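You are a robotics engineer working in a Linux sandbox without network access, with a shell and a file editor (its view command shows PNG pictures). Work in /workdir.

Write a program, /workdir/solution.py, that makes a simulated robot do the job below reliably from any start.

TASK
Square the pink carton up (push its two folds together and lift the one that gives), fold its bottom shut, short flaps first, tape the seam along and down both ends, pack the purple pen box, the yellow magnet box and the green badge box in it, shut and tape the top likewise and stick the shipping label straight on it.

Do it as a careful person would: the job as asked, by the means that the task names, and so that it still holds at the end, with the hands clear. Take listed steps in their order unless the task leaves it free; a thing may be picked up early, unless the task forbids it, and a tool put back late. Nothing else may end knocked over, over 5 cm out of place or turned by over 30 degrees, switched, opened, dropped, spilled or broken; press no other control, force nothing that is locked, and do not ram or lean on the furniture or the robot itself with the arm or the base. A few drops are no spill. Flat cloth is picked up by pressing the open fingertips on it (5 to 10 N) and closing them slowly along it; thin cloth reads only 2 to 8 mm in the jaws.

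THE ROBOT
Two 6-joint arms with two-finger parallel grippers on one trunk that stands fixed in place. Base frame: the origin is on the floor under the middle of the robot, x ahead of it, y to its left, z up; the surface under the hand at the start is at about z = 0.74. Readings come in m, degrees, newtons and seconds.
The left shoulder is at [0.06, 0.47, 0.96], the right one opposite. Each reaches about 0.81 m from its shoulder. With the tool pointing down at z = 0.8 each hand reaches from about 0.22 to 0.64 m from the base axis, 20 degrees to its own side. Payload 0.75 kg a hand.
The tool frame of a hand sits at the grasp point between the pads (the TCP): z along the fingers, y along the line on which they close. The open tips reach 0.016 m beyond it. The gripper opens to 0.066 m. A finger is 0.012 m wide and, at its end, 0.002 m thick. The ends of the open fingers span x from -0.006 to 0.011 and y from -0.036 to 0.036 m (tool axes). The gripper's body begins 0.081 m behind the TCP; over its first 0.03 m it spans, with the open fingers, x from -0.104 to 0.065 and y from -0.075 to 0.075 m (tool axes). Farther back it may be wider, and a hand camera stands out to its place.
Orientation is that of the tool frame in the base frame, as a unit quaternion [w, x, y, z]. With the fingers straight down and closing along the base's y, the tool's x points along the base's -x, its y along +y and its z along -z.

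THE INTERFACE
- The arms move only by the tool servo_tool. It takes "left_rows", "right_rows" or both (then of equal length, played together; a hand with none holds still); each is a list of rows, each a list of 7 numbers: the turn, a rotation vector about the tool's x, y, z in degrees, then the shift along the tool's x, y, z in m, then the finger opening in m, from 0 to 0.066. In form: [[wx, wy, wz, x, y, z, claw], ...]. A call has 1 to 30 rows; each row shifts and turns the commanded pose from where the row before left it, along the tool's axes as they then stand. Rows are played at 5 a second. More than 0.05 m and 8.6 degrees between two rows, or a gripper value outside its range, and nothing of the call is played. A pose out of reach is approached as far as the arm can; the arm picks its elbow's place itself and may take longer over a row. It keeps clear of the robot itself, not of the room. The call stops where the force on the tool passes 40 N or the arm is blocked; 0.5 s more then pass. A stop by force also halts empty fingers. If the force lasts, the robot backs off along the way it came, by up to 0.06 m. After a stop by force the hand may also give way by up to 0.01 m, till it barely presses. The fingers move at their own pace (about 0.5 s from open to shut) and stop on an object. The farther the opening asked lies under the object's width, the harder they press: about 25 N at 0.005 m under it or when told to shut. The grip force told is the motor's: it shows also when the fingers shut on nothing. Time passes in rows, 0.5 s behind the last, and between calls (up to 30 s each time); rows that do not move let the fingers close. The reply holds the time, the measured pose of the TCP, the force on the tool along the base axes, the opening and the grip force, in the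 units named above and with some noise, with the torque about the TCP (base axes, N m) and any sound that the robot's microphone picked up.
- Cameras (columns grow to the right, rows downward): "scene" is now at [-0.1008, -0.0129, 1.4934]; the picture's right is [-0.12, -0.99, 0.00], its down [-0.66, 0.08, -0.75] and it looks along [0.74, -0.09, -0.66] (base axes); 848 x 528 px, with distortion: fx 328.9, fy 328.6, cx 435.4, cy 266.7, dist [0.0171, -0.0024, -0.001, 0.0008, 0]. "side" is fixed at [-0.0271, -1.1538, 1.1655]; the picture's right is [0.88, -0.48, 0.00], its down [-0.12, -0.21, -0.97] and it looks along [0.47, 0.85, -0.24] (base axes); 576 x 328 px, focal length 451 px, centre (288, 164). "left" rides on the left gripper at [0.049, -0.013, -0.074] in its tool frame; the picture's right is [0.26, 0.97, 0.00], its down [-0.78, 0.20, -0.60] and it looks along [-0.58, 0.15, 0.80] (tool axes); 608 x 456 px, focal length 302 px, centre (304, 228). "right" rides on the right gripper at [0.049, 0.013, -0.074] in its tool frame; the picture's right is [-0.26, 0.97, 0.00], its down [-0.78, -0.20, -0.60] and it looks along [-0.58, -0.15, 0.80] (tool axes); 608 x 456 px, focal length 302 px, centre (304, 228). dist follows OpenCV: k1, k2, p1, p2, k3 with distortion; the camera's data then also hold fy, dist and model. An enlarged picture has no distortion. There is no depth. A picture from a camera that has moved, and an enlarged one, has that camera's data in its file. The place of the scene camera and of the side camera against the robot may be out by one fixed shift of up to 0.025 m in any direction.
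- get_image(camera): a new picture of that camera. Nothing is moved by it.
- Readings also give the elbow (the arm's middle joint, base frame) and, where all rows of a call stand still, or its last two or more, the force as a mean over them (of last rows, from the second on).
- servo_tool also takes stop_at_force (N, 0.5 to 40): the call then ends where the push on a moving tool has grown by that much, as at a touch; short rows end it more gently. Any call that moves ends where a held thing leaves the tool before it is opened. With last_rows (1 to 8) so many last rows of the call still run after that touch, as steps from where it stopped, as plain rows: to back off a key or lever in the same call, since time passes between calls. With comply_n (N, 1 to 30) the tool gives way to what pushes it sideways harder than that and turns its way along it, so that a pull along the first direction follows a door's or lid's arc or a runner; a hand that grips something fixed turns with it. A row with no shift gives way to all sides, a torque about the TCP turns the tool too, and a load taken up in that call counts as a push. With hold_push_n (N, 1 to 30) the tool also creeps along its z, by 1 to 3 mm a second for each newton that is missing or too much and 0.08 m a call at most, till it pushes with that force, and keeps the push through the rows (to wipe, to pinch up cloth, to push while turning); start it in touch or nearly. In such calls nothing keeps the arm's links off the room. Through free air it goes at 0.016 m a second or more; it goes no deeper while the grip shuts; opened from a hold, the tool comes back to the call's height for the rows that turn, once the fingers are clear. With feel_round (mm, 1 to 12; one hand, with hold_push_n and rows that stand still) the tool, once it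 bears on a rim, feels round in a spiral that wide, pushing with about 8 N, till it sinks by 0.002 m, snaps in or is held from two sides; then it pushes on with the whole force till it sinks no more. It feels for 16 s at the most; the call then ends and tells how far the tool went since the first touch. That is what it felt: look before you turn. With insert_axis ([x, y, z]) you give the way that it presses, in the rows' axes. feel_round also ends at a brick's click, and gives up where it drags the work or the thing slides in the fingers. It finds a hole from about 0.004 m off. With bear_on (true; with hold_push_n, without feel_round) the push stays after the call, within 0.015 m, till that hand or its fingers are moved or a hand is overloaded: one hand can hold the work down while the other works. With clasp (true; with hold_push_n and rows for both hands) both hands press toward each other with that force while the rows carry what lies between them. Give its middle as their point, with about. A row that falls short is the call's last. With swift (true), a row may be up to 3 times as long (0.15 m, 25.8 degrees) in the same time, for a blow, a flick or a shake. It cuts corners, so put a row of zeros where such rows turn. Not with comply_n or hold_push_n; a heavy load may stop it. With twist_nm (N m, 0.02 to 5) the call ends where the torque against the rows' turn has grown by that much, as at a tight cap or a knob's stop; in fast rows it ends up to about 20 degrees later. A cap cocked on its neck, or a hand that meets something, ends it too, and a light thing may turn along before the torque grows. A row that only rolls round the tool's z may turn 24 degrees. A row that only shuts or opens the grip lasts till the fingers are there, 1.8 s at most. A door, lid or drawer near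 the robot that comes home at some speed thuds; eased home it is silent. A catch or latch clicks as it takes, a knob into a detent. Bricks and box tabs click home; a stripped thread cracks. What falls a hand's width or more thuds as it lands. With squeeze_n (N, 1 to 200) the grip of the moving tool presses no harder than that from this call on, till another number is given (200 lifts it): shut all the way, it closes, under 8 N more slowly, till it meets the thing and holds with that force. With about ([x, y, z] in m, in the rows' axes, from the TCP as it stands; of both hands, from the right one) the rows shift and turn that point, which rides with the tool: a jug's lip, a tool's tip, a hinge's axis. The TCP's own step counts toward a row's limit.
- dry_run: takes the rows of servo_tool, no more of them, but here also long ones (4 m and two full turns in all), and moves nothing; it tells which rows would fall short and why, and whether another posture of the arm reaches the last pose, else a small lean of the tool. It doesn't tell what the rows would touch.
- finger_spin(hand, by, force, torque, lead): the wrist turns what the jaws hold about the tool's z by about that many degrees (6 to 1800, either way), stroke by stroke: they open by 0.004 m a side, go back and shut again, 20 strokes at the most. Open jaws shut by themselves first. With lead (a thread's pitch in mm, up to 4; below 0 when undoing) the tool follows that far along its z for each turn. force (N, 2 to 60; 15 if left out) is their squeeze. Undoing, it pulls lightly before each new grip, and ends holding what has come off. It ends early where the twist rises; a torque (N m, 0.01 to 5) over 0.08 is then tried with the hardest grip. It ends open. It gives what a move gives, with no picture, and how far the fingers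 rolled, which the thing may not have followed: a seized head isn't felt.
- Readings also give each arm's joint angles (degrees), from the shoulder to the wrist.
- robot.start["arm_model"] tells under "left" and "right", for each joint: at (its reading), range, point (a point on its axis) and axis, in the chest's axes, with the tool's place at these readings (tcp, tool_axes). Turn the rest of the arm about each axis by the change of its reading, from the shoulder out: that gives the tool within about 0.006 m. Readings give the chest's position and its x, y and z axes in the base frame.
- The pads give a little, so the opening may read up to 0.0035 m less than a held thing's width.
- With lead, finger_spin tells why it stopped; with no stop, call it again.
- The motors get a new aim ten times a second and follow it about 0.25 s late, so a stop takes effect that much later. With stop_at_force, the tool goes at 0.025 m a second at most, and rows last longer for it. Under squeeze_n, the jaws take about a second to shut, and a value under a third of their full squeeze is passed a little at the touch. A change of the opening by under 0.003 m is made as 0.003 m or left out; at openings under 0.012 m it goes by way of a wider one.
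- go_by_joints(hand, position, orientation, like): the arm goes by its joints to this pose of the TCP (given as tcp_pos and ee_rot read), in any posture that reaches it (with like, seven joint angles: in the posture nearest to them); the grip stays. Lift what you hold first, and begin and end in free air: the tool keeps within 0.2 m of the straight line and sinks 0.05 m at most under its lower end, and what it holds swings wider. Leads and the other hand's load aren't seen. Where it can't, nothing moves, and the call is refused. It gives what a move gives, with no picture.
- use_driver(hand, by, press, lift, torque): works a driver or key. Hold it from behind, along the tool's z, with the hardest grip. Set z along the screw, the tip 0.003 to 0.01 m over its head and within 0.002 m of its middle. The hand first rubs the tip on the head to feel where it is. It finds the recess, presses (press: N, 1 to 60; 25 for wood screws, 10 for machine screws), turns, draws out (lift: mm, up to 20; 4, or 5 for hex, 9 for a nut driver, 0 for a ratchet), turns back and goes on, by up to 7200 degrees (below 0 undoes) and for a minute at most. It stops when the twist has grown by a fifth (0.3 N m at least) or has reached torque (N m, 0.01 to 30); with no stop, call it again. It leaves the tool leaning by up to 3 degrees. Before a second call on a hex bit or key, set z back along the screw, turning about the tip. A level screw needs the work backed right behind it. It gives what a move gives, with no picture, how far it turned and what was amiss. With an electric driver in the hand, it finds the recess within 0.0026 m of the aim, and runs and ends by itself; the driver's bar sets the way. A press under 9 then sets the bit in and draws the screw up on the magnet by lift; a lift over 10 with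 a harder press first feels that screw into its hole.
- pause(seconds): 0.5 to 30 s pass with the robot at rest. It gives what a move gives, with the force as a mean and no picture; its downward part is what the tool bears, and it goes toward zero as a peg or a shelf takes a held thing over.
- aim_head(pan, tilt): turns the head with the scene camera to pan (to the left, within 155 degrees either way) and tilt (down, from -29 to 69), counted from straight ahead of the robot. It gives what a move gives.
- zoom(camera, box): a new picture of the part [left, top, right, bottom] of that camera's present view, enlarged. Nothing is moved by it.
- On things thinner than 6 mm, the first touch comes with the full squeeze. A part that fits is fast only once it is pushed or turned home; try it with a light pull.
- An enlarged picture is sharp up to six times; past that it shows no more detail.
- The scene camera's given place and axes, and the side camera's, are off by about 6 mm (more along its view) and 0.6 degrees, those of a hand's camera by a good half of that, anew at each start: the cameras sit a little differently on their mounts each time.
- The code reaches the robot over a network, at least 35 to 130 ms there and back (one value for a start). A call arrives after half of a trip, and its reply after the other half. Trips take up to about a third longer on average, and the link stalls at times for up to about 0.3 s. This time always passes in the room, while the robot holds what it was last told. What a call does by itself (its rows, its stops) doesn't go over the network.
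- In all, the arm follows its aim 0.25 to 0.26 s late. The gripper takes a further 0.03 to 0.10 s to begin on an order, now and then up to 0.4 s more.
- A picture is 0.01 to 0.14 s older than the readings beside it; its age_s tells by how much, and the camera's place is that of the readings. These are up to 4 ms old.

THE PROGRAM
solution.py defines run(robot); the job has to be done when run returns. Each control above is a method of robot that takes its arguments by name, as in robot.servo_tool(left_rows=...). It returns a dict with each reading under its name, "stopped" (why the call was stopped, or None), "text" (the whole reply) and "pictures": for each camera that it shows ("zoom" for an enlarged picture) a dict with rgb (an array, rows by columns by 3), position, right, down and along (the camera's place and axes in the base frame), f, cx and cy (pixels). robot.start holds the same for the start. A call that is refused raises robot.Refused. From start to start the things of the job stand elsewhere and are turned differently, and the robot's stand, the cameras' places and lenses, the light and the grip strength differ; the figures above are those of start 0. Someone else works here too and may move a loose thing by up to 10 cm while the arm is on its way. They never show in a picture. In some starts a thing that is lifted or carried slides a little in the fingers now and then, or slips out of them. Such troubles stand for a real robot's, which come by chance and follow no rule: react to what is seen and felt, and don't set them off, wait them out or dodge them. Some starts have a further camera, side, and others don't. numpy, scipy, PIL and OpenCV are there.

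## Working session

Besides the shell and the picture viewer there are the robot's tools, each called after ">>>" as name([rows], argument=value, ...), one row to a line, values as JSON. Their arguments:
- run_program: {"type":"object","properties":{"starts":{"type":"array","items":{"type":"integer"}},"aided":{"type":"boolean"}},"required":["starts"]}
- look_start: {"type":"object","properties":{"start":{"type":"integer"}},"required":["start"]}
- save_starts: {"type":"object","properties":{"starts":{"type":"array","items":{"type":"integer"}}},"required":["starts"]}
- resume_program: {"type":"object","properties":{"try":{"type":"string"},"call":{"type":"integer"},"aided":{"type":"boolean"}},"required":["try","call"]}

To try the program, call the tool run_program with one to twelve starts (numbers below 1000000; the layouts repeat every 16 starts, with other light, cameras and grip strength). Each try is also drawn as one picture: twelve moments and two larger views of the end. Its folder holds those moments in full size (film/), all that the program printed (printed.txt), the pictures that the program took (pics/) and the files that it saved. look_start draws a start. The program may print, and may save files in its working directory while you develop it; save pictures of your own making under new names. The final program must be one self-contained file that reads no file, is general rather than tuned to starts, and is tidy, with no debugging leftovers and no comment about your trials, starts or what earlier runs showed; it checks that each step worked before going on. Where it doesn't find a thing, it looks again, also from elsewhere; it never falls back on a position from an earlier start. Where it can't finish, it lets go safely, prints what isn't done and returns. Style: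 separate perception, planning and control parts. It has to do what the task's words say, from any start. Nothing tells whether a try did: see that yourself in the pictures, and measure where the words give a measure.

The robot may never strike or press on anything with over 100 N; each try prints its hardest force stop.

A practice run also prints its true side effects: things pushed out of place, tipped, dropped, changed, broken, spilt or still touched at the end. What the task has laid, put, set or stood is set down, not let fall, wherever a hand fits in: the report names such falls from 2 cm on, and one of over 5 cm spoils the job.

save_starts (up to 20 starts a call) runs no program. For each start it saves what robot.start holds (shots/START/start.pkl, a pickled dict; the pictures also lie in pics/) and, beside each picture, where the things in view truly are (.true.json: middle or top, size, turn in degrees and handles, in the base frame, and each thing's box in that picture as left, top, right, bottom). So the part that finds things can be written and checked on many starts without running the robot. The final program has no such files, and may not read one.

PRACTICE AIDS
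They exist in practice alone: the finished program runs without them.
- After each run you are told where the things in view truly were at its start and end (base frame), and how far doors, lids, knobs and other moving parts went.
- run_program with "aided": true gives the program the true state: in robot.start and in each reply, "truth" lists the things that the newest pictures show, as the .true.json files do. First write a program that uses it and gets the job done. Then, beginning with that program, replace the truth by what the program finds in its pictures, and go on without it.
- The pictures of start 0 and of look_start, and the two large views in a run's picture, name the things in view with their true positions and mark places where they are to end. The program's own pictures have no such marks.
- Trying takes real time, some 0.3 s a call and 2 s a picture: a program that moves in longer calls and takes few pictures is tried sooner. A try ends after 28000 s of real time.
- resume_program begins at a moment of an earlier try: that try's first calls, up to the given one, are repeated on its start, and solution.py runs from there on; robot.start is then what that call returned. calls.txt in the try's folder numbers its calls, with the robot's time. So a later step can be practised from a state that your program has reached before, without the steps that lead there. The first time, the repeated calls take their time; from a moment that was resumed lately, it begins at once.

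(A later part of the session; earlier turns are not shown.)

```bash
cd /workdir; cat dev/core.py
```

```text
from collections import namedtuple
from functools import partial
from itertools import product

import cv2
import numpy as np
from scipy.spatial.transform import Rotation

X, Y, Z = np.eye(3)
HANDS = {'left': 1, 'right': -1}
OPEN, SHUT, TIP = 0.066, 0.0, 0.016


class Trouble(Exception):
    """A step did not work."""


class Refusal(Trouble):
    """The robot did not begin a move."""


def require(condition, trouble):
    if not condition:
        raise Trouble(trouble)


# ---------------------------------------------------------------- geometry

def unit(v):
    v = np.asarray(v, float)
    return v / np.linalg.norm(v)


def rot(axis, degrees):
    x, y, z = unit(axis)
    k = np.array([[0, -z, y], [z, 0, -x], [-y, x, 0]])
    a = np.radians(degrees)
    return np.eye(3) + np.sin(a) * k + (1 - np.cos(a)) * k @ k


def sind(a):
    return np.sin(np.radians(a))


def cosd(a):
    return np.cos(np.radians(a))


def wrap(a, period=360):
    return (a + period / 2) % period - period / 2


def heading(v):
    return np.degrees(np.arctan2(v[1], v[0]))


def along(degrees):
    return np.array([cosd(degrees), sind(degrees), 0])


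def rotvec(R):
    return Rotation.from_matrix(R).as_rotvec(degrees=True)


def turned(v):
    return Rotation.from_rotvec(v, degrees=True).as_matrix()


def angle_between(A, B):
    return np.linalg.norm(rotvec(A.T @ B))


def slerp(A, B, t):
    return A @ turned(rotvec(A.T @ B) * t)


def frame(z, x=None, y=None):
    """Tool axes with the fingers along z, and x or y as near to the given direction as may be."""
    z = unit(z)
    x = np.cross(y, z) if x is None else np.asarray(x, float)
    x = unit(x - z * (x @ z))
    return np.column_stack([x, np.cross(z, x), z])


def leaning(direction, lean):
    """Tool axes with the fingers lean degrees from straight down toward direction, the hand's camera below."""
    return frame(direction * sind(lean) - Z * cosd(lean), x=-direction * cosd(lean) - Z * sind(lean))


# -------------------------------------------------------------- kinematics

UPPER_ARM, FOREARM, WRIST, ELBOW_BEND = 0.3059, 0.300, 0.1997, 11.27
JOINT_RANGE = np.array([[-175, 175], [-104, 70], [25, 178], [-175, 175], [-105, 126], [-175, 175]], float)
JOINT_STIFFNESS = np.array([45, 250, 230, 35, 70, 35])     # N m per radian
JOINT_LAG = np.array([0.25, 0.5, 0.45, 0.25, 0.25, 0.25])  # degrees by which friction holds a joint back
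LINK_WEIGHTS = (7.5, 4.0, 1.8)                             # N at the elbow, the wrist and the TCP


def shoulder(hand):
    return np.array([0.06, 0.47 * HANDS[hand], 0.96])


def chain(hand, q):
    """The joints' axes, a point on each, and the pose of the TCP."""
    s, base = HANDS[hand], shoulder(hand)
    waist = rot(Z, -s * q[0])
    elbow = base + waist @ rot(Y, q[1] + ELBOW_BEND) @ Z * UPPER_ARM
    arm = waist @ rot(Y, q[1] + q[2])
    wrist = elbow + arm @ Z * FOREARM
    rolled = arm @ rot(Z, -s * q[3])
    R = rolled @ rot(Y, q[4]) @ rot(Z, -s * q[5])
    axes = np.array([-s * Z, waist @ Y, waist @ Y, -s * arm @ Z, rolled @ Y, -s * R @ Z])
    return axes, np.array([base, base, elbow, wrist, wrist, wrist]), wrist + R @ Z * WRIST, R


def forward(hand, q):
    return chain(hand, q)[2:]


def inverse(hand, p, R, near):
    """The joint angles for a pose, with the wrist turned most like in near; None if it is out of reach."""
    s = HANDS[hand]
    w = p - R @ Z * WRIST - shoulder(hand)
    d = np.linalg.norm(w)
    if not 0.05 < d < UPPER_ARM + FOREARM:
        return None
    upper = np.degrees(np.arccos((UPPER_ARM ** 2 + d * d - FOREARM ** 2) / (2 * UPPER_ARM * d)))
    lower = np.degrees(np.arccos((FOREARM ** 2 + d * d - UPPER_ARM ** 2) / (2 * FOREARM * d)))
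    slope = np.degrees(np.arccos(w[2] / d))
    arm = [-s * heading(w), slope - upper - ELBOW_BEND, upper + lower + ELBOW_BEND]
    M = (rot(Z, heading(w)) @ rot(Y, slope + lower)).T @ R
    bend, first, last = np.degrees(np.arccos(np.clip(M[2, 2], -1, 1))), heading(M[:, 2]), heading([-M[2, 0], M[2, 1]])
    options = [np.array(arm + [wrap(-s * (first + flip)), sign * bend, wrap(-s * (last + flip))])
               for flip, sign in ((0, 1), (180, -1))]
    return min(options, key=lambda q: np.abs(q - near)[3:].sum())


def joint_room(q):
    """Degrees left to the nearest end of a joint's range."""
    return -90.0 if q is None else np.minimum(q - JOINT_RANGE[:, 0], JOINT_RANGE[:, 1] - q).min()


def give(hand, q, loads):
    """Degrees by which the joints yield to the arm's weight and to loads: (point in the tool's axes, force)."""
    axes, points, p, R = chain(hand, q)
    forces = [(at, -weight * Z, joints) for at, weight, joints in zip((points[2], points[3], p), LINK_WEIGHTS, (2, 3, 6))]
    forces += [(p + R @ at, force, 6) for at, force in loads]
    torque = sum((axes * np.cross(at - points, force)).sum(1) * (np.arange(6) < joints) for at, force, joints in forces)
    return np.degrees(torque / JOINT_STIFFNESS)


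# ------------------------------------------------------------- arm control

Way = namedtuple('Way', 'p R grip push', defaults=(None, None, None, None))
Way.__doc__ = """Where the TCP is to be, the opening, and the force to be put on what it touches; None keeps a value."""


class Arm:
    """What one arm has been told, and how its soft joints are allowed for."""

    def __init__(self, hand, reading):
        self.hand, self.offset = hand, np.zeros(6)
        self.read(reading)
        self.grip = OPEN
        self.contact = Z * TIP
        self.load = []
        self.restart()

    def read(self, reading):
        """The joints truly stand by their offsets away from what they read."""
        self.reading = reading
        self.q = np.array(reading[self.hand + '_joint angles'])[[0, 1, 3, 4, 5, 6]] + self.offset
        self.p, self.R = forward(self.hand, self.q)
        self.gap = reading[self.hand + '_finger_gap']
        self.force = np.array(reading.get(self.hand + '_mean force', reading[self.hand + '_force']))  # dev

    def correct(self, offset):
        self.offset = self.offset + offset
        self.read(self.reading)
        self.replan()

    def restart(self):
        """Take the pose that is read for the commanded one, as the robot does at the start and after a stop."""
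        w, x, y, z = self.reading[self.hand + '_ee_rot']
        self.aim = self.accepted = (np.array(self.reading[self.hand + '_tcp_pos']), Rotation.from_quat([x, y, z, w]).as_matrix())
        self.replan()

    def replan(self):
        """Let the next move begin where the arm is."""
        self.way = Way(self.p, self.R, self.grip, np.zeros(3))
        self.joints, self.drag, self.trim = self.q, np.zeros(6), np.zeros(6)

    @property
    def tip(self):
        return self.p + self.R @ self.contact

    @property
    def miss(self):
        """How far the tip is from where it was to be."""
        return self.tip - self.way.p - self.way.R @ self.contact

    def aim_at(self, way):
        """The pose to command so that the arm comes to rest at way."""
        q = inverse(self.hand, way.p, way.R, self.joints)
        require(joint_room(q) >= 0, f'the {self.hand} arm does not reach {np.round(way.p, 3)}')
        self.drag = np.clip(self.drag + (q - self.joints) / 0.4, -1, 1)
        self.joints, self.way = q, way
        wanted = q - give(self.hand, q, self.load + [(self.contact, -way.push)]) + self.drag * JOINT_LAG + self.trim - self.offset
        return forward(self.hand, np.clip(wanted, JOINT_RANGE[:, 0] - [0, 0, 8, 0, 0, 0], JOINT_RANGE[:, 1]))


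def filled(way, before):
    return Way(*(old if new is None else new for new, old in zip(Way(*way), before)))


def between(a, b, t):
    return Way(a.p + (b.p - a.p) * t, slerp(a.R, b.R, t), b.grip, a.push + (np.asarray(b.push) - a.push) * t)


class Arms:
    """Moves both arms through poses in the base frame."""

    ROW_TIME, ROWS_A_CALL, ROW_SHIFT, ROW_TURN = 0.2, 30, 0.048, 8.3

    def __init__(self, robot):
        self.robot = robot
        self.arm = {hand: Arm(hand, robot.start) for hand in HANDS}
        self.sounds = ''

    def __getitem__(self, hand):
        return self.arm[hand]

    def call(self, name, **arguments):
        """Use a control of the robot. No move is meant to end in a stop."""
        try:
            reply = getattr(self.robot, name)(**arguments)
        except self.robot.Refused as refusal:
            for arm in self.arm.values():
                arm.aim = arm.accepted
            raise Refusal(f'the robot refused: {refusal}')
        for arm in self.arm.values():
            if arm.hand + '_tcp_pos' in reply:
                arm.read(reply)
            if reply.get('stopped'):
                arm.restart()
            arm.accepted = arm.aim
        self.sounds += ''.join(line for line in reply['text'].split('\n') if line.startswith('heard'))
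        require(not reply.get('stopped'), reply.get('stopped'))
        return reply

    def jump(self, hand, p, R, like, halvings=2):
        """Go by the joints, through free air, to the posture most like the given one; in two legs where one is refused."""
        arm = self[hand]
        posture = inverse(hand, p, R, np.array(like, float))
        require(posture is not None, f'the {hand} arm does not reach {np.round(p, 3)}')
        arm.joints, arm.trim, arm.drag = posture, np.zeros(6), np.sign(posture - arm.q)
        arm.aim = arm.aim_at(Way(p, R, arm.grip, np.zeros(3)))
        x, y, z, w = Rotation.from_matrix(arm.aim[1]).as_quat().tolist()
        try:
            self.call('go_by_joints', hand=hand, position=arm.aim[0].tolist(), orientation=[w, x, y, z], like=np.insert(posture, 2, 0).tolist())
        except Refusal:
            if not halvings:
                raise
            halfway = (arm.q + posture) / 2
            self.jump(hand, np.r_[(arm.p + p)[:2] / 2, max(arm.p[2], p[2])], forward(hand, halfway)[1], halfway, halvings - 1)
            self.jump(hand, p, R, like, halvings - 1)

    def move(self, speed=0.15, turn=38, rest=1, options=None, **ways):
        """Take each named hand through its list of ways, both in step."""
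        ways = {hand: w if isinstance(w, list) else [w] for hand, w in ways.items()}
        aims = {hand: [] for hand in ways}
        for k in range(max(map(len, ways.values()))):
            legs = {hand: (self[hand].way, filled(w[min(k, len(w) - 1)], self[hand].way)) for hand, w in ways.items()}
            seconds = max(max(np.linalg.norm(b.p - a.p) / speed, angle_between(a.R, b.R) / turn,
                              np.linalg.norm(b.push - a.push) / 10) for a, b in legs.values())
            steps = max(1, int(np.ceil(seconds / self.ROW_TIME - 1e-6)))
            for i in range(1, steps + 1):
                for hand, (a, b) in legs.items():
                    aims[hand].append((*self[hand].aim_at(between(a, b, i / steps)), b.grip))
        self.play({hand: a + a[-1:] * rest for hand, a in aims.items()}, options or {})

    def play(self, aims, options):
        rows = {hand: [] for hand in aims}
        for targets in zip(*aims.values()):
            pairs = [(self[hand], target) for hand, target in zip(aims, targets)]
            parts = int(np.ceil(max(max(np.linalg.norm(p - arm.aim[0]) / self.ROW_SHIFT,
                                        angle_between(arm.aim[1], R) / self.ROW_TURN, 1) for arm, (p, R, _) in pairs)))
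            for arm, (p, R, grip) in pairs:
                (p0, R0), step = arm.aim, rotvec(arm.aim[1].T @ R) / parts
                rows[arm.hand] += [[*step.tolist(), *((R0 @ turned(step * i)).T @ (p - p0) / parts).tolist(), float(grip)]
                                   for i in range(parts)]
                arm.aim, arm.grip = (p, R), grip
        for first in range(0, len(next(iter(rows.values()))), self.ROWS_A_CALL):
            batch = {hand + '_rows': r[first:first + self.ROWS_A_CALL] for hand, r in rows.items()}
            self.call('servo_tool', **batch, **options)

    def settle(self, *hands):
        """In free air: take up what is left between the wanted and the read pose."""
        for hand in hands:
            self[hand].trim += np.clip(self[hand].joints - self[hand].q, -3, 3) * 0.8
        self.move(**{hand: Way() for hand in hands})

    def shift(self, hand, by, **how):
        self.move(**{hand: Way(self[hand].way.p + by)}, **how)

    def fingers(self, hand, opening, squeeze=200):
        self.move(**{hand: Way(grip=opening)}, rest=0, options={'squeeze_n': squeeze})
```

```bash
cd /workdir; sed -n 400,770p dev/job.py
```

```text
        hands, u = self.hands, flat.u
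        fold = flat.at(-(LENGTH + CARD) / 2, 0, 0.004)
        span = u * (LENGTH + WIDTH + CARD) + Z * 0.005

        def beside(off, above, left_push=(0, 0, 0), right_push=(0, 0, 0)):
            return {'left': plan_fold(flat, 'left', fold - u * off + Z * above, 10, left_push),
                    'right': plan_fold(flat, 'right', fold + span + u * off + Z * above, 10, right_push)}

        def press(tilt, force, more):
            hands.move(left=plan_fold(flat, 'left', fold, 23.6 + tilt + more, u * force - Z * 5),
                       right=plan_fold(flat, 'right', fold + rot(flat.a, -tilt) @ span, 17.4 - tilt + more, rot(flat.a, -tilt) @ u * -force),
                       speed=0.06, turn=15)
            see('pressed', flat, (tilt, force, more))  # dev
            return np.linalg.norm(hands['right'].tip - hands['left'].tip)

        hands.enter(left=[plan_fold(flat, 'left', fold - u * 0.02 + Z * z, lean) for z, lean in ((0.09, 20), (0, 10), (0, 47))],
                    right=[beside(0.02, z)['right'] for z in (0.09, 0)])
        hands.move(**beside(0.018, 0.015))
        hands.settle(*HANDS)
        hands.move(**beside(0.018, 0, -Z * 3, -Z), speed=0.05)
        hands.move(**beside(0, 0, u * 6 - Z * 3, -u * 6), speed=0.04)
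        shut = press(10, 6, -12)
        rocking = [(force, more * sign) for force, sign in ((9, 1), (10.5, -1), (12, 1)) for more in range(-9, 10, 3)]
        require(any(press(12, force, more) < shut - 0.011 for force, more in rocking), 'the fold does not give')

    def take_corner(self, flat, angle):
        """Put the hands to a tube that is partly open."""
        fold = flat.at(-(LENGTH + CARD) / 2, 0, 0.004)
        left, right = plan_fold(flat, 'left', fold, 38), plan_corner(flat, fold, angle, np.zeros(3))
        plans = {hand: [lifted(way, Z * above - flat.u * HANDS[hand] * 0.025) for above in (0.09, 0)]
                 for hand, way in (('left', left), ('right', right))}
        self.hands.enter(**plans)
        self.hands.move(**part(plans, 1), speed=0.08)
        self.hands.move(left=left, right=right, speed=0.04)

    def open_out(self, flat, first):
        """Lift the fold till the tube is square, and on beyond, so that it springs back no further than square."""
        hands, u = self.hands, flat.u
        fold, slide = flat.at(-(LENGTH + CARD) / 2, 0, 0.004), np.clip(flat.middle[1] + 0.17, 0, 0.08)
        for angle in (angle for angle in (45, 60, 75, 92) if angle > first):
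            share = min(1, (angle - first) / (80 - first))
            hands.move(left=plan_fold(flat, 'left', fold + u * slide * share, 38 + 9 * share, u * 5 - Z * 1.5),
                       right=plan_corner(flat, fold + u * slide * share, angle, -u * 3 - Z * angle / 30), speed=0.08, rest=0)
        fold = fold + u * ((hands['left'].tip - fold) @ u)
        hands.move(right=plan_corner(flat, fold, 94, -u * 2 - Z * 7), speed=0.06)
        see('square', 'left', 'right')  # dev
        hands.move(left=[lifted(hands['left'].way, by) for by in (-u * 0.04, -u * 0.12 + Z * 0.2)])
        hands.move(right=plan_corner(flat, fold, 106, -u - Z * 9), speed=0.05)
        hands.move(right=[plan_corner(flat, fold + u * 0.01, angle, -Z * 8) for angle in (120, 130, 138)], speed=0.06)
        see('overbent', 'right')  # dev
        hands.call('pause', seconds=4)
        hands.move(right=[lifted(plan_corner(flat, fold, angle, 0), (u + Z) * off)
                          for angle, off in ((130, 0.01), (115, 0.02), (100, 0.03), (85, 0.05))], speed=0.1)
        hands.home(*HANDS)

    def square(self):
        goal = Place(np.array([self.front, -0.11, TABLE]), -90)

        def is_square():
            _, self.tube, self.opening = self.eyes.find('carton', find_tube)
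            print('   tube', self.tube, self.opening)  # dev
            return self.opening > 72

        def push_and_lift():
            self.clear_table()
            flat = Place(np.r_[self.tube.at(-WIDTH / 2 * cosd(self.opening))[:2], TABLE], self.tube.yaw)
            if self.opening < 12 and not flat.near(goal, 0.018, 5):
                return self.drag(flat, goal)
            for hand in HANDS:
                self.hands[hand].contact = fold_contact(hand)
            if self.opening < 12:
                self.pop(flat)
            else:
                self.take_corner(flat, self.opening)
            self.open_out(flat, max(25, self.opening))

        self.achieve(is_square, push_and_lift, 'the carton does not stay square', 10)

    def stand_up(self):
        """Square the carton, and stand it on its top flaps."""
        hands, goal = self.hands, self.side_place(ON_FLAPS)
        self.carton, self.flaps = None, {'left': 0, 'right': 0, 'near': 0, 'far': 0}

        def stands():
            self.carton = self.carton and self.eyes.find('carton', lambda view: find_standing(view, goal, self.flaps))
            return bool(self.carton)

        def swing():
            self.square()
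            ways = plan_stand_up(self.tube, goal)
            hands.enter(left=ways)
            hands.move(left=ways[1])
            hands.settle('left')
            hands.move(left=ways[2], speed=0.08)
            hands.fingers('left', SHUT, 15)
            see('flap pinched', 'left')  # dev
            require(hands['left'].gap > 0.0015, 'the fingers have missed the flap')
            self.carton = goal
            hands.move(left=ways[3:8], speed=0.1, turn=30)
            hands.move(left=ways[8], speed=0.03)
            see('stood', 'left')  # dev
            hands.fingers('left', 0.04)
            hands.move(left=ways[9:], speed=0.1)
            hands.home('left')

        self.achieve(stands, swing, 'the carton does not stand')

    # ---- shutting and taping

    def look(self, **flaps):
        """Find the carton and its flaps, which are thought to stand at the given angles."""
        self.carton, self.flaps = self.eyes.carton(self.carton, {**self.flaps, **flaps})
        return self.carton

    def side_place(self, height):
        return Place(np.array([self.front + 0.01, -0.055, height]), -72)

    def bring(self, goal, spread=False):
        """Draw the carton to goal by its long flaps and, if asked, bend them outward; by its walls where they lean in."""
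        hands, spreading = self.hands, [spread]

        def carry():
            plans = {hand: plan_carry(self.carton, goal, hand, float(np.clip(-self.flaps[hand], -10, 35)), spreading[0]) for hand in HANDS}
            take, draw, bend, leave = ({hand: plans[hand][k] for hand in HANDS} for k in range(4))
            hands.enter(**plans)
            hands.move(**take, speed=0.08)
            hands.move(**{hand: Way(grip=SHUT) for hand in HANDS}, rest=5, options={'squeeze_n': 12})
            see('flaps pinched', 'left', 'right')  # dev
            require(all(hands[hand].gap > 0.0015 for hand in HANDS), 'the fingers have missed a flap')
            hands.move(**draw, speed=0.08, turn=25)
            self.carton = goal
            hands.move(**{hand: Way(grip=0.03) for hand in HANDS}, options={'squeeze_n': 200})
            if spreading[0]:
                hands.move(**bend, speed=0.06, rest=8)
                self.flaps.update(left=-15, right=-15)
                spreading[0] = False
            hands.move(**leave, speed=0.08)
            hands.home(*HANDS)

        def slide():
            plans = plan_slide(self.carton, goal)
            hands.enter(**plans)
            hands.move(**part(plans, 1, 2))
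            hands.move(**part(plans, 2, 3), speed=0.04)
            hands.bear(*HANDS)
            hands.move(**part(plans, 3, -2), speed=0.05, turn=20)
            self.carton = goal
            hands.move(**part(plans, -2), speed=0.1)
            hands.home(*HANDS)

        self.achieve(lambda: self.look().near(goal, 0.02, 7) and not spreading[0], lambda: slide() if self.long_flaps_in() else carry(),
                     'the carton cannot be drawn into place')

    def long_flaps_in(self):
        return max(self.flaps['left'], self.flaps['right']) > 25

    def shut_short_flaps(self):
        """Fold both well past shut and hold them there, so that they spring back no further than shut."""
        hands, empty = self.hands, self.carton.middle[2] > UPRIGHT
        self.bring(self.side_place(self.carton.middle[2]), empty or max(self.flaps['left'], self.flaps['right']) > -4)
        ways = {'left': plan_short_flap(self.carton, 'left', 148 if empty else 138), 'right': plan_short_flap(self.carton, 'right', 148)}
        hands.enter(**{hand: [lifted(w[0], Z * 0.04)] + w for hand, w in ways.items()})
        hands.move(**ways, speed=0.06, turn=30)
        see('short flaps', 'left', 'right')  # dev
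        hands.call('pause', seconds=25)
        hands.move(**{hand: [lifted(w[5], Z * 0.005), lifted(w[4], Z * 0.02), lifted(w[4], Z * 0.11)] for hand, w in ways.items()}, speed=0.08)
        hands.home(*HANDS)
        self.look(near=85, far=85)
        require(min(self.flaps['near'], self.flaps['far']) > 55, 'a short flap has stayed open')

    def shut_long_flaps(self):
        """One after the other; in the end the left hand holds both down."""
        hands, carton, empty = self.hands, self.carton, self.carton.middle[2] > UPRIGHT
        plans = {'left': plan_back_stop(carton) if empty else plan_wedge(carton), 'right': plan_first_flap(carton)}
        hands.enter(right=plans['right'], left=plans['left'] + ([] if empty else plan_climb(carton)) + plan_second_flap(carton) + plan_straddle(carton))
        hands.move(**part(plans, 1, 3), speed=0.06)
        if not empty:
            sunk = hands.bear('left')
            plans['left'] = [way._replace(p=way.p + sunk) for way in plans['left']]
        hands.move(**part(plans, 3), speed=0.06)
        see('first flap', 'left', 'right')  # dev
        require(np.linalg.norm(hands['right'].miss) < 0.025, 'the right flap has jammed')
        require(self.look(right=90).near(carton, 0.03, 10), 'the carton has slid away from the hand')
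        carton, held = self.carton, hands['right'].way
        hands.move(left=plans['left'][1] if empty else plan_climb(carton))
        hands.move(left=plan_second_flap(carton), right=[held._replace(push=held.push + carton.a * brace) for brace in (0, 1.5, 3.5, 2, 0)], speed=0.05)
        see('second flap', 'left', 'right')  # dev
        require(np.linalg.norm(hands['left'].miss) < 0.025, 'the left flap has jammed')
        hands.call('pause', seconds=5)
        straddle = plan_straddle(self.look(left=90))
        hands.move(left=straddle[:-2], speed=0.1)
        hands.settle('left')
        hands.move(left=straddle[-2:], speed=0.05)
        hands.move(right=[lifted(held, Z * 0.01), lifted(held, Z * 0.1 - carton.a * 0.06)])
        hands.home('right')
        see('straddle', 'left')  # dev
        self.look()
        require(min(self.flaps['left'], self.flaps['right']) > 65, 'a long flap has sprung open')

    def tape(self):
        hands, gun, carton = self.hands, self.gun, self.carton
        try:
            gun.take(carton)
            gun.up_far_end()
            gun.along_top(0.065, 0.03)
            beside = plan_side_hold(carton)
            hands.move(left=beside[:-1], speed=0.12)
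            hands.move(left=beside[-1], speed=0.05)
            gun.along_top(-0.01, -0.05, -0.09)
            gun.down_near_end()
        finally:
            if gun.held:
                gun.put_back()

    def tidy_gun(self):
        self.achieve(self.gun.is_in_place, lambda: self.gun.fetch(self.look()), 'the tape gun cannot be brought to its place', 6)

    def seal(self):
        """Shut the flaps that point up, the short ones first, and tape the seam."""
        def is_sealed():
            carton = self.look()
            view = self.eyes.view(carton.middle, 0.18)
            share = seam_tape(view, carton)
            if share < 0.15:
                self.flaps.update({side: min(self.flaps[side], 50) for side in HANDS})
                self.look()
            return (share > 0.95 and end_is_taped(view, carton, -1)
                    and end_is_taped(hand_look(self.hands, self.eyes, 'right', plan_far_look(carton)), carton, 1))

        def shut_and_tape():
            self.tidy_gun()
            if not self.long_flaps_in():
                self.shut_short_flaps()
                see('mark', 'short')  # dev
            self.bring(Place(np.array([self.front, -0.105, self.carton.middle[2]]), -23))
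            see('mark', 'work')  # dev
            self.shut_long_flaps()
            see('mark', 'long')  # dev
            self.tape()

        self.achieve(is_sealed, shut_and_tape, 'the seam is not taped', 7)

    # ---- packing and labelling

    def turn_over(self):
        hands, goal = self.hands, Place(np.array([self.front - 0.015, 0, UPRIGHT]), -20)

        def is_turned():
            carton = self.look()
            return seam_tape(self.eyes.view(carton.middle, 0.18), carton) < 0.4

        def clasp_and_turn():
            self.tidy_gun()
            self.clear_table()
            carton = self.look()
            plans = {hand: plan_turn_over(carton, goal, hand) for hand in HANDS}
            hands.enter(**plans)
            hands.move(**part(plans, 1, 2))
            hands.settle(*HANDS)
            hands.move(**part(plans, 2, 3), speed=0.04)
            hands.bear(*HANDS)
            see('clasped', 'left', 'right')  # dev
            hands.move(**part(plans, 3, -3), speed=0.08, turn=30)
            hands.move(**part(plans, -3, -2), speed=0.03)
            see('turned', 'left', 'right')  # dev
            hands.move(**part(plans, -2), speed=0.1)
            hands.home(*HANDS)

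        self.achieve(is_turned, clasp_and_turn, 'the carton cannot be turned over', 3)
        self.carton, self.flaps = goal, dict.fromkeys(self.flaps, 0)
        self.bring(goal._replace(middle=goal.middle + Y * 0.015), True)

    def pack(self, name):
        hands, eyes = self.hands, self.eyes

        def is_packed():
            finder = partial(find_packed, carton=self.look(), name=name)
            self.boxes[name] = (finder(eyes.view(*eyes.WHOLE))
                                or finder(hand_look(hands, eyes, 'right', plan_overlook('right', self.carton.middle, 0.08)))
                                or eyes.find(f'{name} box', finder))
            return self.boxes[name] is True

        def put_in():
            carton, size = self.carton, self.boxes[name].size
            ways = [plan_packing(carton, name, size, above) for above in (0.21, 0.11, 0.07, 0.02)]
            box, pitch, roll = self.pick(name, PACKING[name][2], self.obstacles(name) + [carton], ways)
            width = hands['left'].gap
            try:
                hands.move(left=[plan_box_grip(box, pitch, roll, 0.21)] + ways[:2], turn=50)
                hands.settle('left')
                hands.move(left=ways[2:] + [plan_packing(carton, name, size, -0.002, 1.5)], speed=0.06)
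                see('box in', 'left')  # dev
                require(hands['left'].miss[2] < 0.012, f'the {name} box does not go down')
            except Trouble:
                if hands['left'].gap > width - 0.008:
                    self.set_down(box, pitch, roll, 0.21)
                raise
            hands.fingers('left', min(OPEN, width + 0.014))
            hands.move(left=ways[::-1], speed=0.1)
            hands.home('left')

        self.achieve(is_packed, put_in, f'the {name} box is not in the carton', 6)
        del self.boxes[name]

    def stick_label(self):
        hands = self.hands

        def is_stuck():
            top = self.look().middle[2] + LID
            view = self.eyes.view(self.carton.middle, 0.18)
            self.stuck = find_label(view, view.masks['pink'], top)
            print('   label on carton', self.stuck, self.carton)  # dev
            return self.stuck is not None

        def smooth(spot, meanwhile=lambda: None):
            """Press its far end on, then its middle while something else is done, and then its near end."""
            hands.enter(right=[plan_smoothing(spot, 0.04, 0.08), plan_smoothing(spot, -0.04, 0)])
            for u in (0.04, 0, -0.04):
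                hands.move(right=[plan_smoothing(spot, u, 0.018), plan_smoothing(spot, u, 0, 6)], speed=0.06, rest=3)
                hands.bear('right')
                see('smoothed', 'right')  # dev
                if u == 0:
                    meanwhile()
                hands.move(right=plan_smoothing(spot, u, 0.018), rest=0)
            hands.move(right=plan_smoothing(spot, -0.04, 0.1))
            hands.home('right')

        def let_go(opened, back, up):
            hands.move(left=opened, rest=3)
            hands.move(left=back, speed=0.04)
            hands.move(left=up)
            hands.home('left')

        def peel_and_lay():
            label = self.eyes.find('label', find_fed_label, self.label.at(0.012), 0.13)
            take, peel, lay = plan_labelling(label, self.carton)
            hands.enter(left=take + peel + lay)
            hands.move(left=take[1])
            hands.settle('left')
            hands.move(left=take[2], speed=0.04)
            hands.fingers('left', SHUT)
            see('label pinched', 'left')  # dev
            hands.move(left=peel, speed=0.05)
            hands.move(left=lay[:2])
            left_behind = find_fed_label(self.eyes.view(label.at(0.012), 0.13))
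            require(not (left_behind and left_behind.near(label, 0.015, 10)), 'the label has stayed on its feeder')
            hands.settle('left')
            see('label over', 'left')  # dev
            hands.move(left=lay[2:5], speed=0.03)
            smooth(label_spot(self.carton), partial(let_go, *lay[5:]))

        self.achieve(is_stuck, peel_and_lay, 'the label is not on the carton', 3)
        smooth(self.stuck._replace(yaw=self.carton.yaw))
        require(is_stuck() and abs(wrap(self.stuck.yaw - self.carton.yaw, 180)) < 6, 'the label is askew')


def run(robot):
    job = Job(robot)
    steps = job.steps()
    for k, (_, step) in enumerate(steps):
        try:
            step()
        except Exception as trouble:
            job.withdraw()
            print(f'Stopped: {trouble}. Not done: ' + '; '.join(name for name, _ in steps[k:]) + '.')
            return
    print('The carton is packed, taped and labelled.')
```

```bash
cd /workdir; cat dev/vision.py
```

```text
from plan import *

from scipy.ndimage import binary_fill_holes
from scipy.optimize import least_squares

# -------------------------------------------------------------- perception

POINT = np.array([0.003, 0, TIP])    # the middle of the shut fingers' ends, in the tool's axes
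COLOURS = {'pink': (350, 21, 0.17), 'purple': (269, 24, 0.22), 'yellow': (48, 9, 0.3), 'green': (116, 30, 0.22),
           'orange': (28, 10, 0.5), 'teal': (183, 16, 0.33)}    # hue, its spread, least saturation


class Screen(np.ndarray):
    """The corners of a solid that hides those before it in a list."""


class View:
    """A picture with its colours balanced, and the camera that took it."""

    def __init__(self, picture, white, correction=np.zeros(6), decoys=()):
        self.position = picture['position'] + correction[:3]
        self.axes = turned(correction[3:]) @ np.array([picture['right'], picture['down'], picture['along']])
        self.f, self.centre = picture['f'], np.array([picture['cx'], picture['cy']])
        self.rgb = cv2.GaussianBlur(picture['rgb'].astype(np.float32), (0, 0), 1.0) / np.float32(white)
        hue, saturation, self.value = cv2.split(cv2.cvtColor(self.rgb, cv2.COLOR_RGB2HSV))
        self.masks = {name: (np.abs(wrap(hue - middle)) < spread) & (saturation > least) & (saturation * self.value > 0.06)
                      for name, (middle, spread, least) in COLOURS.items()}
        self.coloured = np.any(list(self.masks.values()), axis=0)
        self.dark = (self.value < 0.45) & ~self.coloured
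        self.plain = ~self.coloured & ~self.dark
        self.masks['pink'] &= self.cover(decoys) == 0

    def project(self, points):
        local = (np.asarray(points) - self.position) @ self.axes.T
        return self.centre + self.f * local[..., :2] / np.maximum(local[..., 2:], 0.02)

    def on_level(self, pixels, z):
        """Where the pixels' rays meet the height z."""
        rays = np.c_[(np.asarray(pixels) - self.centre) / self.f, np.ones(len(pixels))] @ self.axes
        return self.position + rays * (z - self.position[2]) / np.minimum(rays[:, 2:], -1e-3)

    def pixel_size(self, point):
        return (point - self.position) @ self.axes[2] / self.f

    def shows(self, points):
        """Whether the points lie in the picture, and not behind the carton."""
        pixels = np.int32(self.project(points))
        return np.all((pixels >= 0) & (pixels < self.value.shape[::-1])) and not self.masks['pink'][pixels[:, 1], pixels[:, 0]].any()

    def cover(self, solids):
        """The pixels that convex solids take up."""
        canvas = np.zeros(self.value.shape, np.uint8)
        for points in solids:
            cv2.fillConvexPoly(canvas, cv2.convexHull(np.int32(self.project(points) * 16)), int(not isinstance(points, Screen)), shift=4)
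        return canvas

    def layer(self, colour, behind=False):
        """Where a colour is seen, and where it would be: the plain background, or that behind, shows round it."""
        _, parts, statistics, _ = cv2.connectedComponentsWithStats(np.uint8(self.masks[colour]))
        areas = np.r_[0, statistics[1:, cv2.CC_STAT_AREA]]
        mask = (areas > areas.max() / 12)[parts]
        tape = self.masks['orange'] & (colour == 'pink')
        enclosed = binary_fill_holes(cv2.morphologyEx(np.uint8(mask | tape), cv2.MORPH_CLOSE, np.ones((9, 9))))
        return mask, mask | (self.plain | behind) & ~enclosed


def blobs(mask, least=30):
    """The outlines of a mask's parts, the largest first."""
    outlines = cv2.findContours(np.uint8(mask), cv2.RETR_EXTERNAL, cv2.CHAIN_APPROX_NONE)[0]
    return sorted((o[:, 0] for o in outlines if cv2.contourArea(o) > least), key=cv2.contourArea, reverse=True)


def filled_in(outline, shape):
    return cv2.fillConvexPoly(np.zeros(shape, np.uint8), cv2.convexHull(outline), 1) > 0


def rectangle(points):
    """The smallest rectangle round points on one level, with u along its longer side, and its sides."""
    middle, sides, angle = cv2.minAreaRect(np.float32(points[:, :2]))
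    return Place(np.r_[middle, points[0, 2]], wrap(angle + 90 * (sides[1] > sides[0]), 180)), sorted(sides, reverse=True)


def fit(view, layers, model, guess, spread, grains):
    """Make the outlines of model(values), a list of solids for each layer, match the picture, from coarse to fine.

    Gives the values, and the share of the model's visible area that does not match.
    """
    guess, spread = np.array(guess, float), np.array(spread, float)
    corners = np.vstack(sum(model(guess), []))
    size, pixels = view.pixel_size(corners.mean(0)), view.project(corners)
    low = np.maximum(pixels.min(0) - 0.05 / size, 0).astype(int)
    high = np.maximum(pixels.max(0) + 0.05 / size, low + 1).astype(int)
    window = np.s_[low[1]:high[1], low[0]:high[0]]
    seen, known = (np.float32([layer[k][window] for layer in layers]) for k in (0, 1))
    if min(seen.shape[1:]) * size < 0.04:
        return guess, 1.0

    def drawn(x):
        return np.float32([view.cover(solids)[window] for solids in model(guess + x * spread)]) * known

    def residuals(x, grain):
        scale = min(1, size / grain)
        small = [cv2.GaussianBlur(cv2.resize(image, None, fx=scale, fy=scale, interpolation=cv2.INTER_AREA), (0, 0), 1)
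                 for image in drawn(x) - seen]
        return np.r_[np.ravel(small) * 0.25 * (grain / 0.002) ** 1.2, x]

    x = np.zeros(len(guess))
    reach = [np.abs(view.project(np.vstack(sum(model(guess + step), []))) - pixels).max() * size for step in np.diag(spread / 10)]
    for grain in grains:
        steps = np.diag(np.minimum(0.05 * grain / np.maximum(reach, 1e-6), 1))
        now = residuals(x, grain)
        for _ in range(8):
            slopes = np.array([(residuals(x + step, grain) - residuals(x - step, grain)) / (2 * step.sum()) for step in steps])
            change = -np.linalg.solve(slopes @ slopes.T, slopes @ now)
            trials = [(x + change * share, residuals(x + change * share, grain)) for share in (0.4, 1, 2)]
            best, after = min(trials, key=lambda trial: trial[1] @ trial[1])
            if after @ after > 0.998 * (now @ now):
                break
            x, now = best, after
    model_area = drawn(x)
    return guess + x * spread, np.abs(model_area - seen).sum() / max(model_area.sum(), 1)


# the things' shapes as lists of convex solids

def block(middle, axes, size):
    return np.array([middle + axes @ (np.multiply([x, y, z], size) / 2) for x in (-1, 1) for y in (-1, 1) for z in (-1, 1)])


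def drum(middle, axes, radius, length):
    return np.array([middle + axes @ (along(angle) * radius + Z * z) for angle in range(0, 360, 15) for z in (-length / 2, length / 2)])


def carton_solids(eye, middle, u, v, shear, flaps, others):
    """A tube and its flaps' faces toward the eye: those at one end stand at the given angles, the others all alike."""
    across, axis, body, faces = u * cosd(shear) + v * sind(shear), np.cross(u, v), [], []
    normal = np.cross(across, axis)
    walls = {'left': (across * WIDTH, v, u, LENGTH, LONG_HINGE), 'right': (-across * WIDTH, -v, u, LENGTH, LONG_HINGE),
             'far': (u * LENGTH, normal, across, WIDTH, SHORT_HINGE), 'near': (-u * LENGTH, -normal, across, WIDTH, SHORT_HINGE)}
    for name, (offset, out, side, length, hinge) in walls.items():
        for end, angle in ((axis, flaps.get(name, 0)), (-axis, others)):
            crease, outside = middle + (offset + out * CARD) / 2 + end * hinge, out * cosd(angle) + end * sind(angle)
            body += [crease + (out * CARD + side * length * s) / 2 for s in (-1, 1)]
            start = crease + outside * np.sign((eye - crease) @ outside) * CARD / 2
            faces.append(np.array([start + side * s * (length - CARD) / 2 + (end * cosd(angle) - out * sind(angle)) * r
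                                   for s in (-1, 1) for r in (-CARD / 2, FLAP)]))
    return [np.array(body)] + faces


def gun_solids(roller, axes):
    """The orange parts, roll and tape, and the teal ones, hub and handle."""
    roll = roller + axes @ GUN_ROLL
    web = np.vstack([drum(roller, axes, ROLLER, 0.048), block(roll + axes @ [-0.009, -0.051, 0], axes, np.array([0, 0, 0.048]))])
    return [[drum(roll, axes, 0.054, 0.048), web],
            [drum(roll, axes, 0.036, 0.05), block(roller + axes @ GUN_HANDLE, axes, np.array([0.12, 0.024, 0.036]))]]


# finding things in a view

def find_fingertips(view, p, R):
    """The pixel of the shut fingers' point, by the match of their dark wedge; None if it does not stand out."""
    def wedge(length):
        return [[p + R @ [POINT[0] + x * (0.006 + 0.2 * back), y * (0.0012 + 0.33 * back), TIP - back]
                 for back in (0, length) for x in (-1, 1) for y in (-1, 1)]]

    tip = view.project(p + R @ POINT)
    size = view.pixel_size(p)
    inside, band = view.cover(wedge(0.014)), int(0.012 / size) | 1
    outside = cv2.dilate(inside, cv2.getStructuringElement(cv2.MORPH_ELLIPSE, (band, band))) > view.cover(wedge(0.04))
    if not inside.any():
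        return None
    x, y, w, h = cv2.boundingRect(np.uint8(outside) | inside)
    template = np.float32(inside / inside.sum() - outside / outside.sum())[y:y + h, x:x + w]
    scores = cv2.matchTemplate(np.clip((0.85 - view.value) / 0.3, 0, 1) * ~view.coloured, template, cv2.TM_CCORR)
    rows, columns = np.indices(scores.shape)
    _, best, _, at = cv2.minMaxLoc(scores * (np.hypot(columns - x, rows - y) * size < 0.08))
    return tip + at - [x, y] if best > 0.68 else None


def calibration(sightings):
    """The camera's shift and turn, and each arm's joint offsets, that bring the fingertips onto their pixels."""
    spread = np.array([0.015] * 3 + [0.5] * 3 + [1, 0.3, 0.5, 2.5, 2, 0] * 2)

    def split(x):
        camera, *offsets = np.split(x * spread, 3)
        return camera, dict(zip(HANDS, offsets))

    def misses(x):
        camera, offsets = split(x)
        for view, hand, q, pixel in sightings:
            p, R = forward(hand, q + offsets[hand])
            local = turned(camera[3:]) @ view.axes @ (p + R @ POINT - view.position - camera[:3])
            yield local[:2] - (pixel - view.centre) / view.f * local[2]

    while all(sum(hand == sighting[1] for sighting in sightings) >= 5 for hand in HANDS):
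        x = least_squares(lambda x: np.r_[np.ravel(list(misses(x))) / 0.001, x], np.zeros(len(spread))).x
        off = np.linalg.norm(list(misses(x)), axis=1)
        if off.max() < 0.003:
            return split(x)
        sightings = sightings[:off.argmax()] + sightings[off.argmax() + 1:]
    return None


def table_white(picture):
    """The colour of the table, which stands for grey: the commonest of the light and pale ones."""
    samples = cv2.resize(np.float32(picture['rgb']), (32, 20), interpolation=cv2.INTER_AREA).reshape(-1, 3) + 1
    samples = samples[samples.max(1) > 0.45 * np.percentile(samples.max(1), 90)]
    paleness = samples.min(1) / samples.max(1)
    samples = samples[paleness > 0.85 * np.percentile(paleness, 85)]
    looks = np.log(samples) - np.log(samples).mean(1, keepdims=True) * 0.75
    alike = np.abs(looks[:, None] - looks).max(2) < 0.04
    return np.median(samples[alike[alike.sum(1).argmax()]], axis=0)


def find_decoys(view):
    """Generous outlines of whatever is pink behind the work, like drawings of the carton."""
    outlines = [view.on_level(outline, TABLE) for outline in blobs(view.masks['pink'], 10)]
    return [1.3 * points - 0.3 * points.mean(0) for points in outlines if points[:, 0].min() > 0.68]


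def find_table_edge(view):
    """How far ahead the table begins."""
    xs = np.arange(0.2, 0.45, 0.002)
    pixels = np.float32(view.project([[[x, y, TABLE] for x in xs] for y in np.linspace(-0.45, 0.4, 40)]))
    grey = cv2.remap(np.float32(view.plain & (view.value > 0.88)), pixels, None, cv2.INTER_NEAREST).mean(0)
    return xs[np.argmax(grey > grey.max() / 2)] if grey.max() > 0.25 else None


def on_table(view, mask, z, depth=0.82):
    """The mask's parts, largest first, as points on a level; those beyond the work's part of the table are left out."""
    for outline in blobs(cv2.morphologyEx(np.uint8(mask), cv2.MORPH_CLOSE, np.ones((3, 3)))):
        points = view.on_level(outline, z)
        if 0.22 < points[:, 0].mean() < depth and abs(points[:, 1].mean()) < 0.75:
            yield outline, points


def find_box(view, name):
    """A box's place and its size as it lies, on its bottom or on a side."""
    length, width, height = BOXES[name]
    pixels = [outline for outline, _ in on_table(view, view.masks[name], TABLE + height / 2)]
    if not pixels:
        return None
    near = [p for p in pixels if np.linalg.norm(p.mean(0) - pixels[0].mean(0)) * view.pixel_size(X / 2 + Z * TABLE) < length]
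    whole = filled_in(np.vstack(near), view.value.shape)
    first = rectangle(view.on_level(np.vstack(near), TABLE + height / 2))[0]
    layers, results = [(whole, whole | view.plain)], []
    for k, size in enumerate(([length, width, height], [length, height, width], [width, height, length])):
        for turn in (0, 45, 90, 135) if length < 0.1 else (0,):
            (x, y, yaw), misfit = fit(view, layers, lambda v: [[block([v[0], v[1], TABLE + size[2] / 2], rot(Z, v[2]), size)]],
                                      [*first.middle[:2], first.yaw + turn], [0.02, 0.02, 40], (0.003, 0.001))
            results.append((misfit + 0.03 * (k > 0), Place(np.array([x, y, TABLE + size[2] / 2]), wrap(yaw, 180), size)))
        if min(misfit for misfit, _ in results) < 0.07:
            break
    misfit, box = min(results, key=lambda result: result[0])
    return box if misfit < 0.25 else None


def find_label(view, ground, z):
    """The bright label that lies level at the height z, within the outline of a mask."""
    for outline, points in on_table(view, ground, z):
        within = filled_in(outline, view.value.shape)
        paper = cv2.morphologyEx(np.uint8(within & view.plain & (view.value > 0.8)), cv2.MORPH_CLOSE, np.ones((5, 5)))
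        for inner, points in on_table(view, cv2.morphologyEx(paper, cv2.MORPH_OPEN, np.ones((7, 7))), z):
            first, sides = rectangle(points)
            if abs(sides[0] - LABEL[0]) < 0.025 and abs(sides[1] - LABEL[1]) < 0.03:
                (x, y, yaw), misfit = fit(view, [(cv2.fillPoly(np.zeros_like(paper), [inner], 1), within)],
                                          lambda v: [[block([v[0], v[1], z], rot(Z, v[2]), [*LABEL, 0])]],
                                          [*first.middle[:2], first.yaw], [0.02, 0.02, 20], (0.003, 0.001))
                if misfit < 0.15:
                    return Place(np.array([x, y, z]), wrap(yaw, 180))
    return None


def find_fed_label(view):
    feeder = cv2.morphologyEx(np.uint8((view.value < 0.62) & ~view.coloured), cv2.MORPH_OPEN, np.ones((3, 3)))
    return find_label(view, feeder, TABLE + FEEDER[2])


def find_lying_gun(view):
    """The roller and the axes of the gun: on its side plate as a rule, but after a fall on any of its sides."""
    level, layers = TABLE + GUN_LEVEL, [view.layer('orange'), view.layer('teal')]
    handle = next((points.mean(0) for _, points in on_table(view, view.masks['teal'], level, 0.95)), None)
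    rolls = [points.mean(0) for _, points in on_table(view, view.masks['orange'], level, 0.95) if min(rectangle(points)[1]) > 0.04]
    if handle is None or not rolls:
        return None
    roll = min(rolls, key=lambda roll: np.linalg.norm(roll - handle))

    def matched(rise, turn, yaw):
        resting = rot(Y, -rise) @ rot(X, turn)
        height = TABLE + 0.004 * cosd(turn) ** 2 - np.vstack(sum(gun_solids(np.zeros(3), resting), []))[:, 2].min()

        def pose(v):
            axes = rot(Z, v[2]) @ resting
            return np.r_[v[:2] - (axes @ GUN_ROLL)[:2], height], axes

        def solids(v):
            roller, axes = pose(v)
            return [layer + [(roller + GUN_PLATE @ axes.T).view(Screen)] * plate_in_front for layer in gun_solids(roller, axes)]

        plate_in_front = int((view.position - roll) @ rot(Z, yaw) @ resting @ Z < -GUN_LEVEL)
        values, misfit = fit(view, layers, solids, [*roll[:2], yaw], [0.03, 0.03, 15], (0.012, 0.005, 0.0015))
        roller, axes = pose(values)
        return misfit + (not view.shows(roller + np.array([GUN_TAIL, GUN_ROLL]) @ axes.T)), (roller, axes)

    results = []
    for more in (0, 25, -25, 180):
        for rise, turn in GUN_RESTS:
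            if not any(misfit < 0.25 for misfit, _ in results):
                results.append(matched(rise, turn, heading(roll - handle) - 12 * cosd(turn) + more))
    print('   gun misfit', [round(float(r[0]), 2) for r in results][-6:], np.round(min(results, key=lambda r: r[0])[1][0], 3), np.round(min(results, key=lambda r: r[0])[1][1][2], 1))  # dev
    misfit, gun = min(results, key=lambda result: result[0])
    return gun if misfit < 0.42 else None


def find_held_gun(view, carton, hold, p, R, push):
    """How the gun sits in a tool at p, R: it may have slid, and swung round the line on which the fingers close."""
    def solids(v):
        return gun_solids(*held_gun(hold.moved(*v), p, R, push))
    (orange, known), teal = (view.layer(colour, view.masks['pink']) for colour in ('orange', 'teal'))
    clear = view.cover([block(carton.at(z=LID - 0.03), rot(Z, carton.yaw), [LENGTH + 0.02, 0.064, 0.06])]) == 0
    match = partial(fit, view, [(orange & clear, known & clear), teal], solids, grains=(0.012, 0.005, 0.002))
    values, misfit = match([0, 0, 0.06], [0.002, 8, 0.03])
    if misfit > 0.4:
        values, misfit = min((match([0, swing, 0.03], [0.02, 15, 0.03]) for swing in (0, -25, 25)), key=lambda result: result[1])
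    print('   held', np.round(values * [1000, 1, 1000]), round(misfit, 2))  # dev
    aside, swing, out = values
    return hold.moved(aside, swing, out - GUN_CREEP if out > 0.026 else 0) if misfit < 0.7 else None


def pink_middle(view, z):
    return next((points.mean(0) for _, points in on_table(view, view.masks['pink'], z) if max(rectangle(points)[1]) > 0.15), None)


def match_tube(view, middle, yaw, opening, doubt=30):
    """The misfit of a carton that lies on a long wall, its place, and how far it has opened."""
    def place(v):
        return Place(np.array([v[0], v[1], TABLE + CARD + WIDTH / 2 * sind(v[3])]), v[2])
    values, misfit = fit(view, [view.layer('pink')], lambda v: [carton_solids(view.position, place(v).middle, place(v).u, Z, v[3], {}, 0)],
                         [*middle[:2], yaw, opening], [0.05, 0.05, 20, doubt], (0.015, 0.006, 0.002))
    return misfit, place(values), values[3]


def find_tube(view):
    middle, results = pink_middle(view, TABLE + 0.06), []
    if middle is None:
        return None
    for yaw, opening in ((-90, 85), (-90, 15), (-65, 10), (-90, 45), (-65, 85), (-115, 85), (-115, 10), (-40, 85)):
        results.append(match_tube(view, middle, yaw, opening))
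        if results[-1][0] < 0.025:
            break
    print('   tube', [(round(float(r[0]), 3), round(r[2])) for r in results])  # dev
    best = min(results, key=lambda result: result[0])
    return best if best[0] < 0.12 else None


def find_carton(view, guess, flaps):
    """The misfit of a carton that stands as high as guess, its place, and the angles of its upper flaps."""
    height, layers, results = guess.middle[2], [view.layer('pink')], []
    spread = [0.03, 0.03, 15, 3 if height > UPRIGHT else 0.3, 12, 12, 12, 12]

    def solids(v):
        carton = Place(np.array([v[0], v[1], height]), v[2])
        return [carton_solids(view.position, carton.middle, carton.u, carton.a, v[3], dict(zip(flaps, v[4:])), 0 if height > UPRIGHT else 90)]

    middle = pink_middle(view, height)
    if middle is None:
        return None
    for start, turn in [(guess.middle, 0)] + [(middle, turn) for turn in (0, 30, -30, 60, -60, 90)]:
        values, misfit = fit(view, layers, solids, [*start[:2], wrap(guess.yaw + turn + 45, 180) - 45, 90, *flaps.values()], spread, (0.012, 0.005))
        for k in range(4, 8):
            for angle in (-20, 0, 30, 55) + (90,) * (k > 5):
                trial, less = fit(view, layers, solids, np.r_[values[:k], angle, values[k + 1:]], spread, ())
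                if less < misfit - 0.005:
                    values, misfit = trial, less
        results.append(fit(view, layers, solids, values, spread, (0.005, 0.002)))
        if results[-1][1] < 0.08:
            break
    values, misfit = min(results, key=lambda result: result[1])
    print('   carton', [round(float(r[1]), 3) for r in results], np.round(values[:2] * 1000), np.round(values[2:]))  # dev
    carton = Place(np.r_[values[:2], height], values[2], (LENGTH + 2 * CARD, WIDTH + 2 * CARD))
    return (misfit, carton, dict(zip(flaps, np.minimum(values[4:], 95)))) if misfit < 0.12 else None


def find_standing(view, guess, flaps):
    """The place of a carton that stands on its flaps; False if it is lying."""
    standing = find_carton(view, guess, flaps)
    lying = None if standing and standing[0] < 0.03 else find_tube(view)
    if standing and (not lying or standing[0] < lying[0]):
        return standing[1]
    return False if lying else None


def find_packed(view, carton, name):
    """True if the box shows in the carton's mouth; else its place on the table."""
    mouth = view.cover([block(carton.at(z=LID + FLAP / 2), rot(Z, carton.yaw), [LENGTH, WIDTH, FLAP])]) > 0
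    inside, area = view.masks[name] & mouth, view.pixel_size(carton.middle) ** 2
    if cv2.morphologyEx(np.uint8(inside), cv2.MORPH_OPEN, np.ones((3, 3))).sum() * area > max(4e-5, view.masks[name].sum() * area / 2):
        return True
    return find_box(view, name)


def taped(view, carton, spots, half):
    """The share of the spots (u, z) that tape crosses within half of the seam's line; it is much less blue than the card."""
    points = [[carton.at(u, a, LID + z) for a in np.arange(-half, half + 0.001, 0.004)] for u, z in spots]
    red, green, blue = cv2.remap(view.rgb, np.float32(view.project(points)), None, cv2.INTER_LINEAR).T
    print('   tape', ''.join('%x' % min(n, 15) for n in (green - blue > 0.13 * red).sum(0)))  # dev
    return np.mean((green - blue > 0.13 * red).sum(0) >= 7)


def seam_tape(view, carton):
    return taped(view, carton, [(u, 0) for u in np.arange(-0.11, 0.111, 0.004)], 0.018)


def end_is_taped(view, carton, end):
    """Whether the tape runs down the far (1) or the near (-1) end."""
    taped(view, carton, [(end * (LENGTH / 2 + CARD), -down) for down in np.arange(0, 0.1, 0.005)], 0.044)  # dev
    return taped(view, carton, [(end * (LENGTH / 2 + CARD), -down) for down in np.arange(0.014, 0.036, 0.002)], 0.044) > 0.75


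def first_found(what, finder, views):
    found = next((found for found in map(finder, views) if found is not None), None)
    require(found is not None, f'the {what} is not to be seen')
    return found


class Eyes:
    """Finds things with the head's camera and, where that fails, from elsewhere."""

    WHOLE = (np.array([0.48, -0.08, TABLE]), 0.38)

    def __init__(self, arms):
        self.arms, self.correction, self.decoys, self.pan = arms, np.zeros(6), [], None

    def turn_head(self, pan):
        if pan != self.pan:
            self.arms.call('aim_head', pan=pan, tilt=50)
            self.pan, self.overview = pan, self.arms.call('get_image', camera='scene')['pictures']['scene']

    def zoom(self, point, half):
        """A picture that reaches half above and below a point."""
        whole = View(self.overview, 255, self.correction)
        size = np.array(whole.value.shape[::-1])
        reach = size * min(half / whole.pixel_size(point) / size[1], 0.49)
        middle = np.clip(whole.project(point), reach, size - reach)
        return self.arms.call('zoom', camera='scene', box=np.int32([middle - reach, middle + reach]).ravel().tolist())['pictures']['zoom']

    def view(self, point, half, pan=0):
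        self.turn_head(pan)
        return View(self.zoom(point, half), self.white, self.correction, self.decoys)

    def hand_view(self, hand):
        arm = self.arms[hand]
        picture, (p, R) = self.arms.call('get_image', camera=hand)['pictures'][hand], forward(hand, arm.q - arm.offset)
        placed = {key: arm.R @ R.T @ picture[key] for key in ('right', 'down', 'along')}
        return View({**picture, **placed, 'position': arm.p + arm.R @ R.T @ (picture['position'] - p)}, table_white(picture))

    def views(self, point, half):
        yield self.view(point, half)
        yield from (self.view(*self.WHOLE, pan) for pan in (0, 20, -20))
        yield from map(self.hand_view, HANDS)

    def find(self, what, finder, point=WHOLE[0], half=WHOLE[1]):
        return first_found(what, finder, self.views(point, half))

    def balance(self):
        self.turn_head(0)
        self.white = table_white(self.zoom(*self.WHOLE))

    def sighting(self, hand):
        """The view and the pixel of a hand's shut fingertips, with its joints as they read."""
        arm = self.arms[hand]
        view = self.view(arm.tip, 0.11)
        pixel = find_fingertips(view, arm.p, arm.R)
        return [] if pixel is None else [(view, hand, arm.q, pixel)]

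    def boxes(self, names):
        view = self.view(*self.WHOLE)
        return {name: find_box(view, name) or self.find(f'{name} box', lambda view: find_box(view, name)) for name in names}

    def carton(self, guess, flaps):
        return self.find('carton', lambda view: find_carton(view, guess, flaps), guess.at(z=0.01), 0.22)[1:]
```

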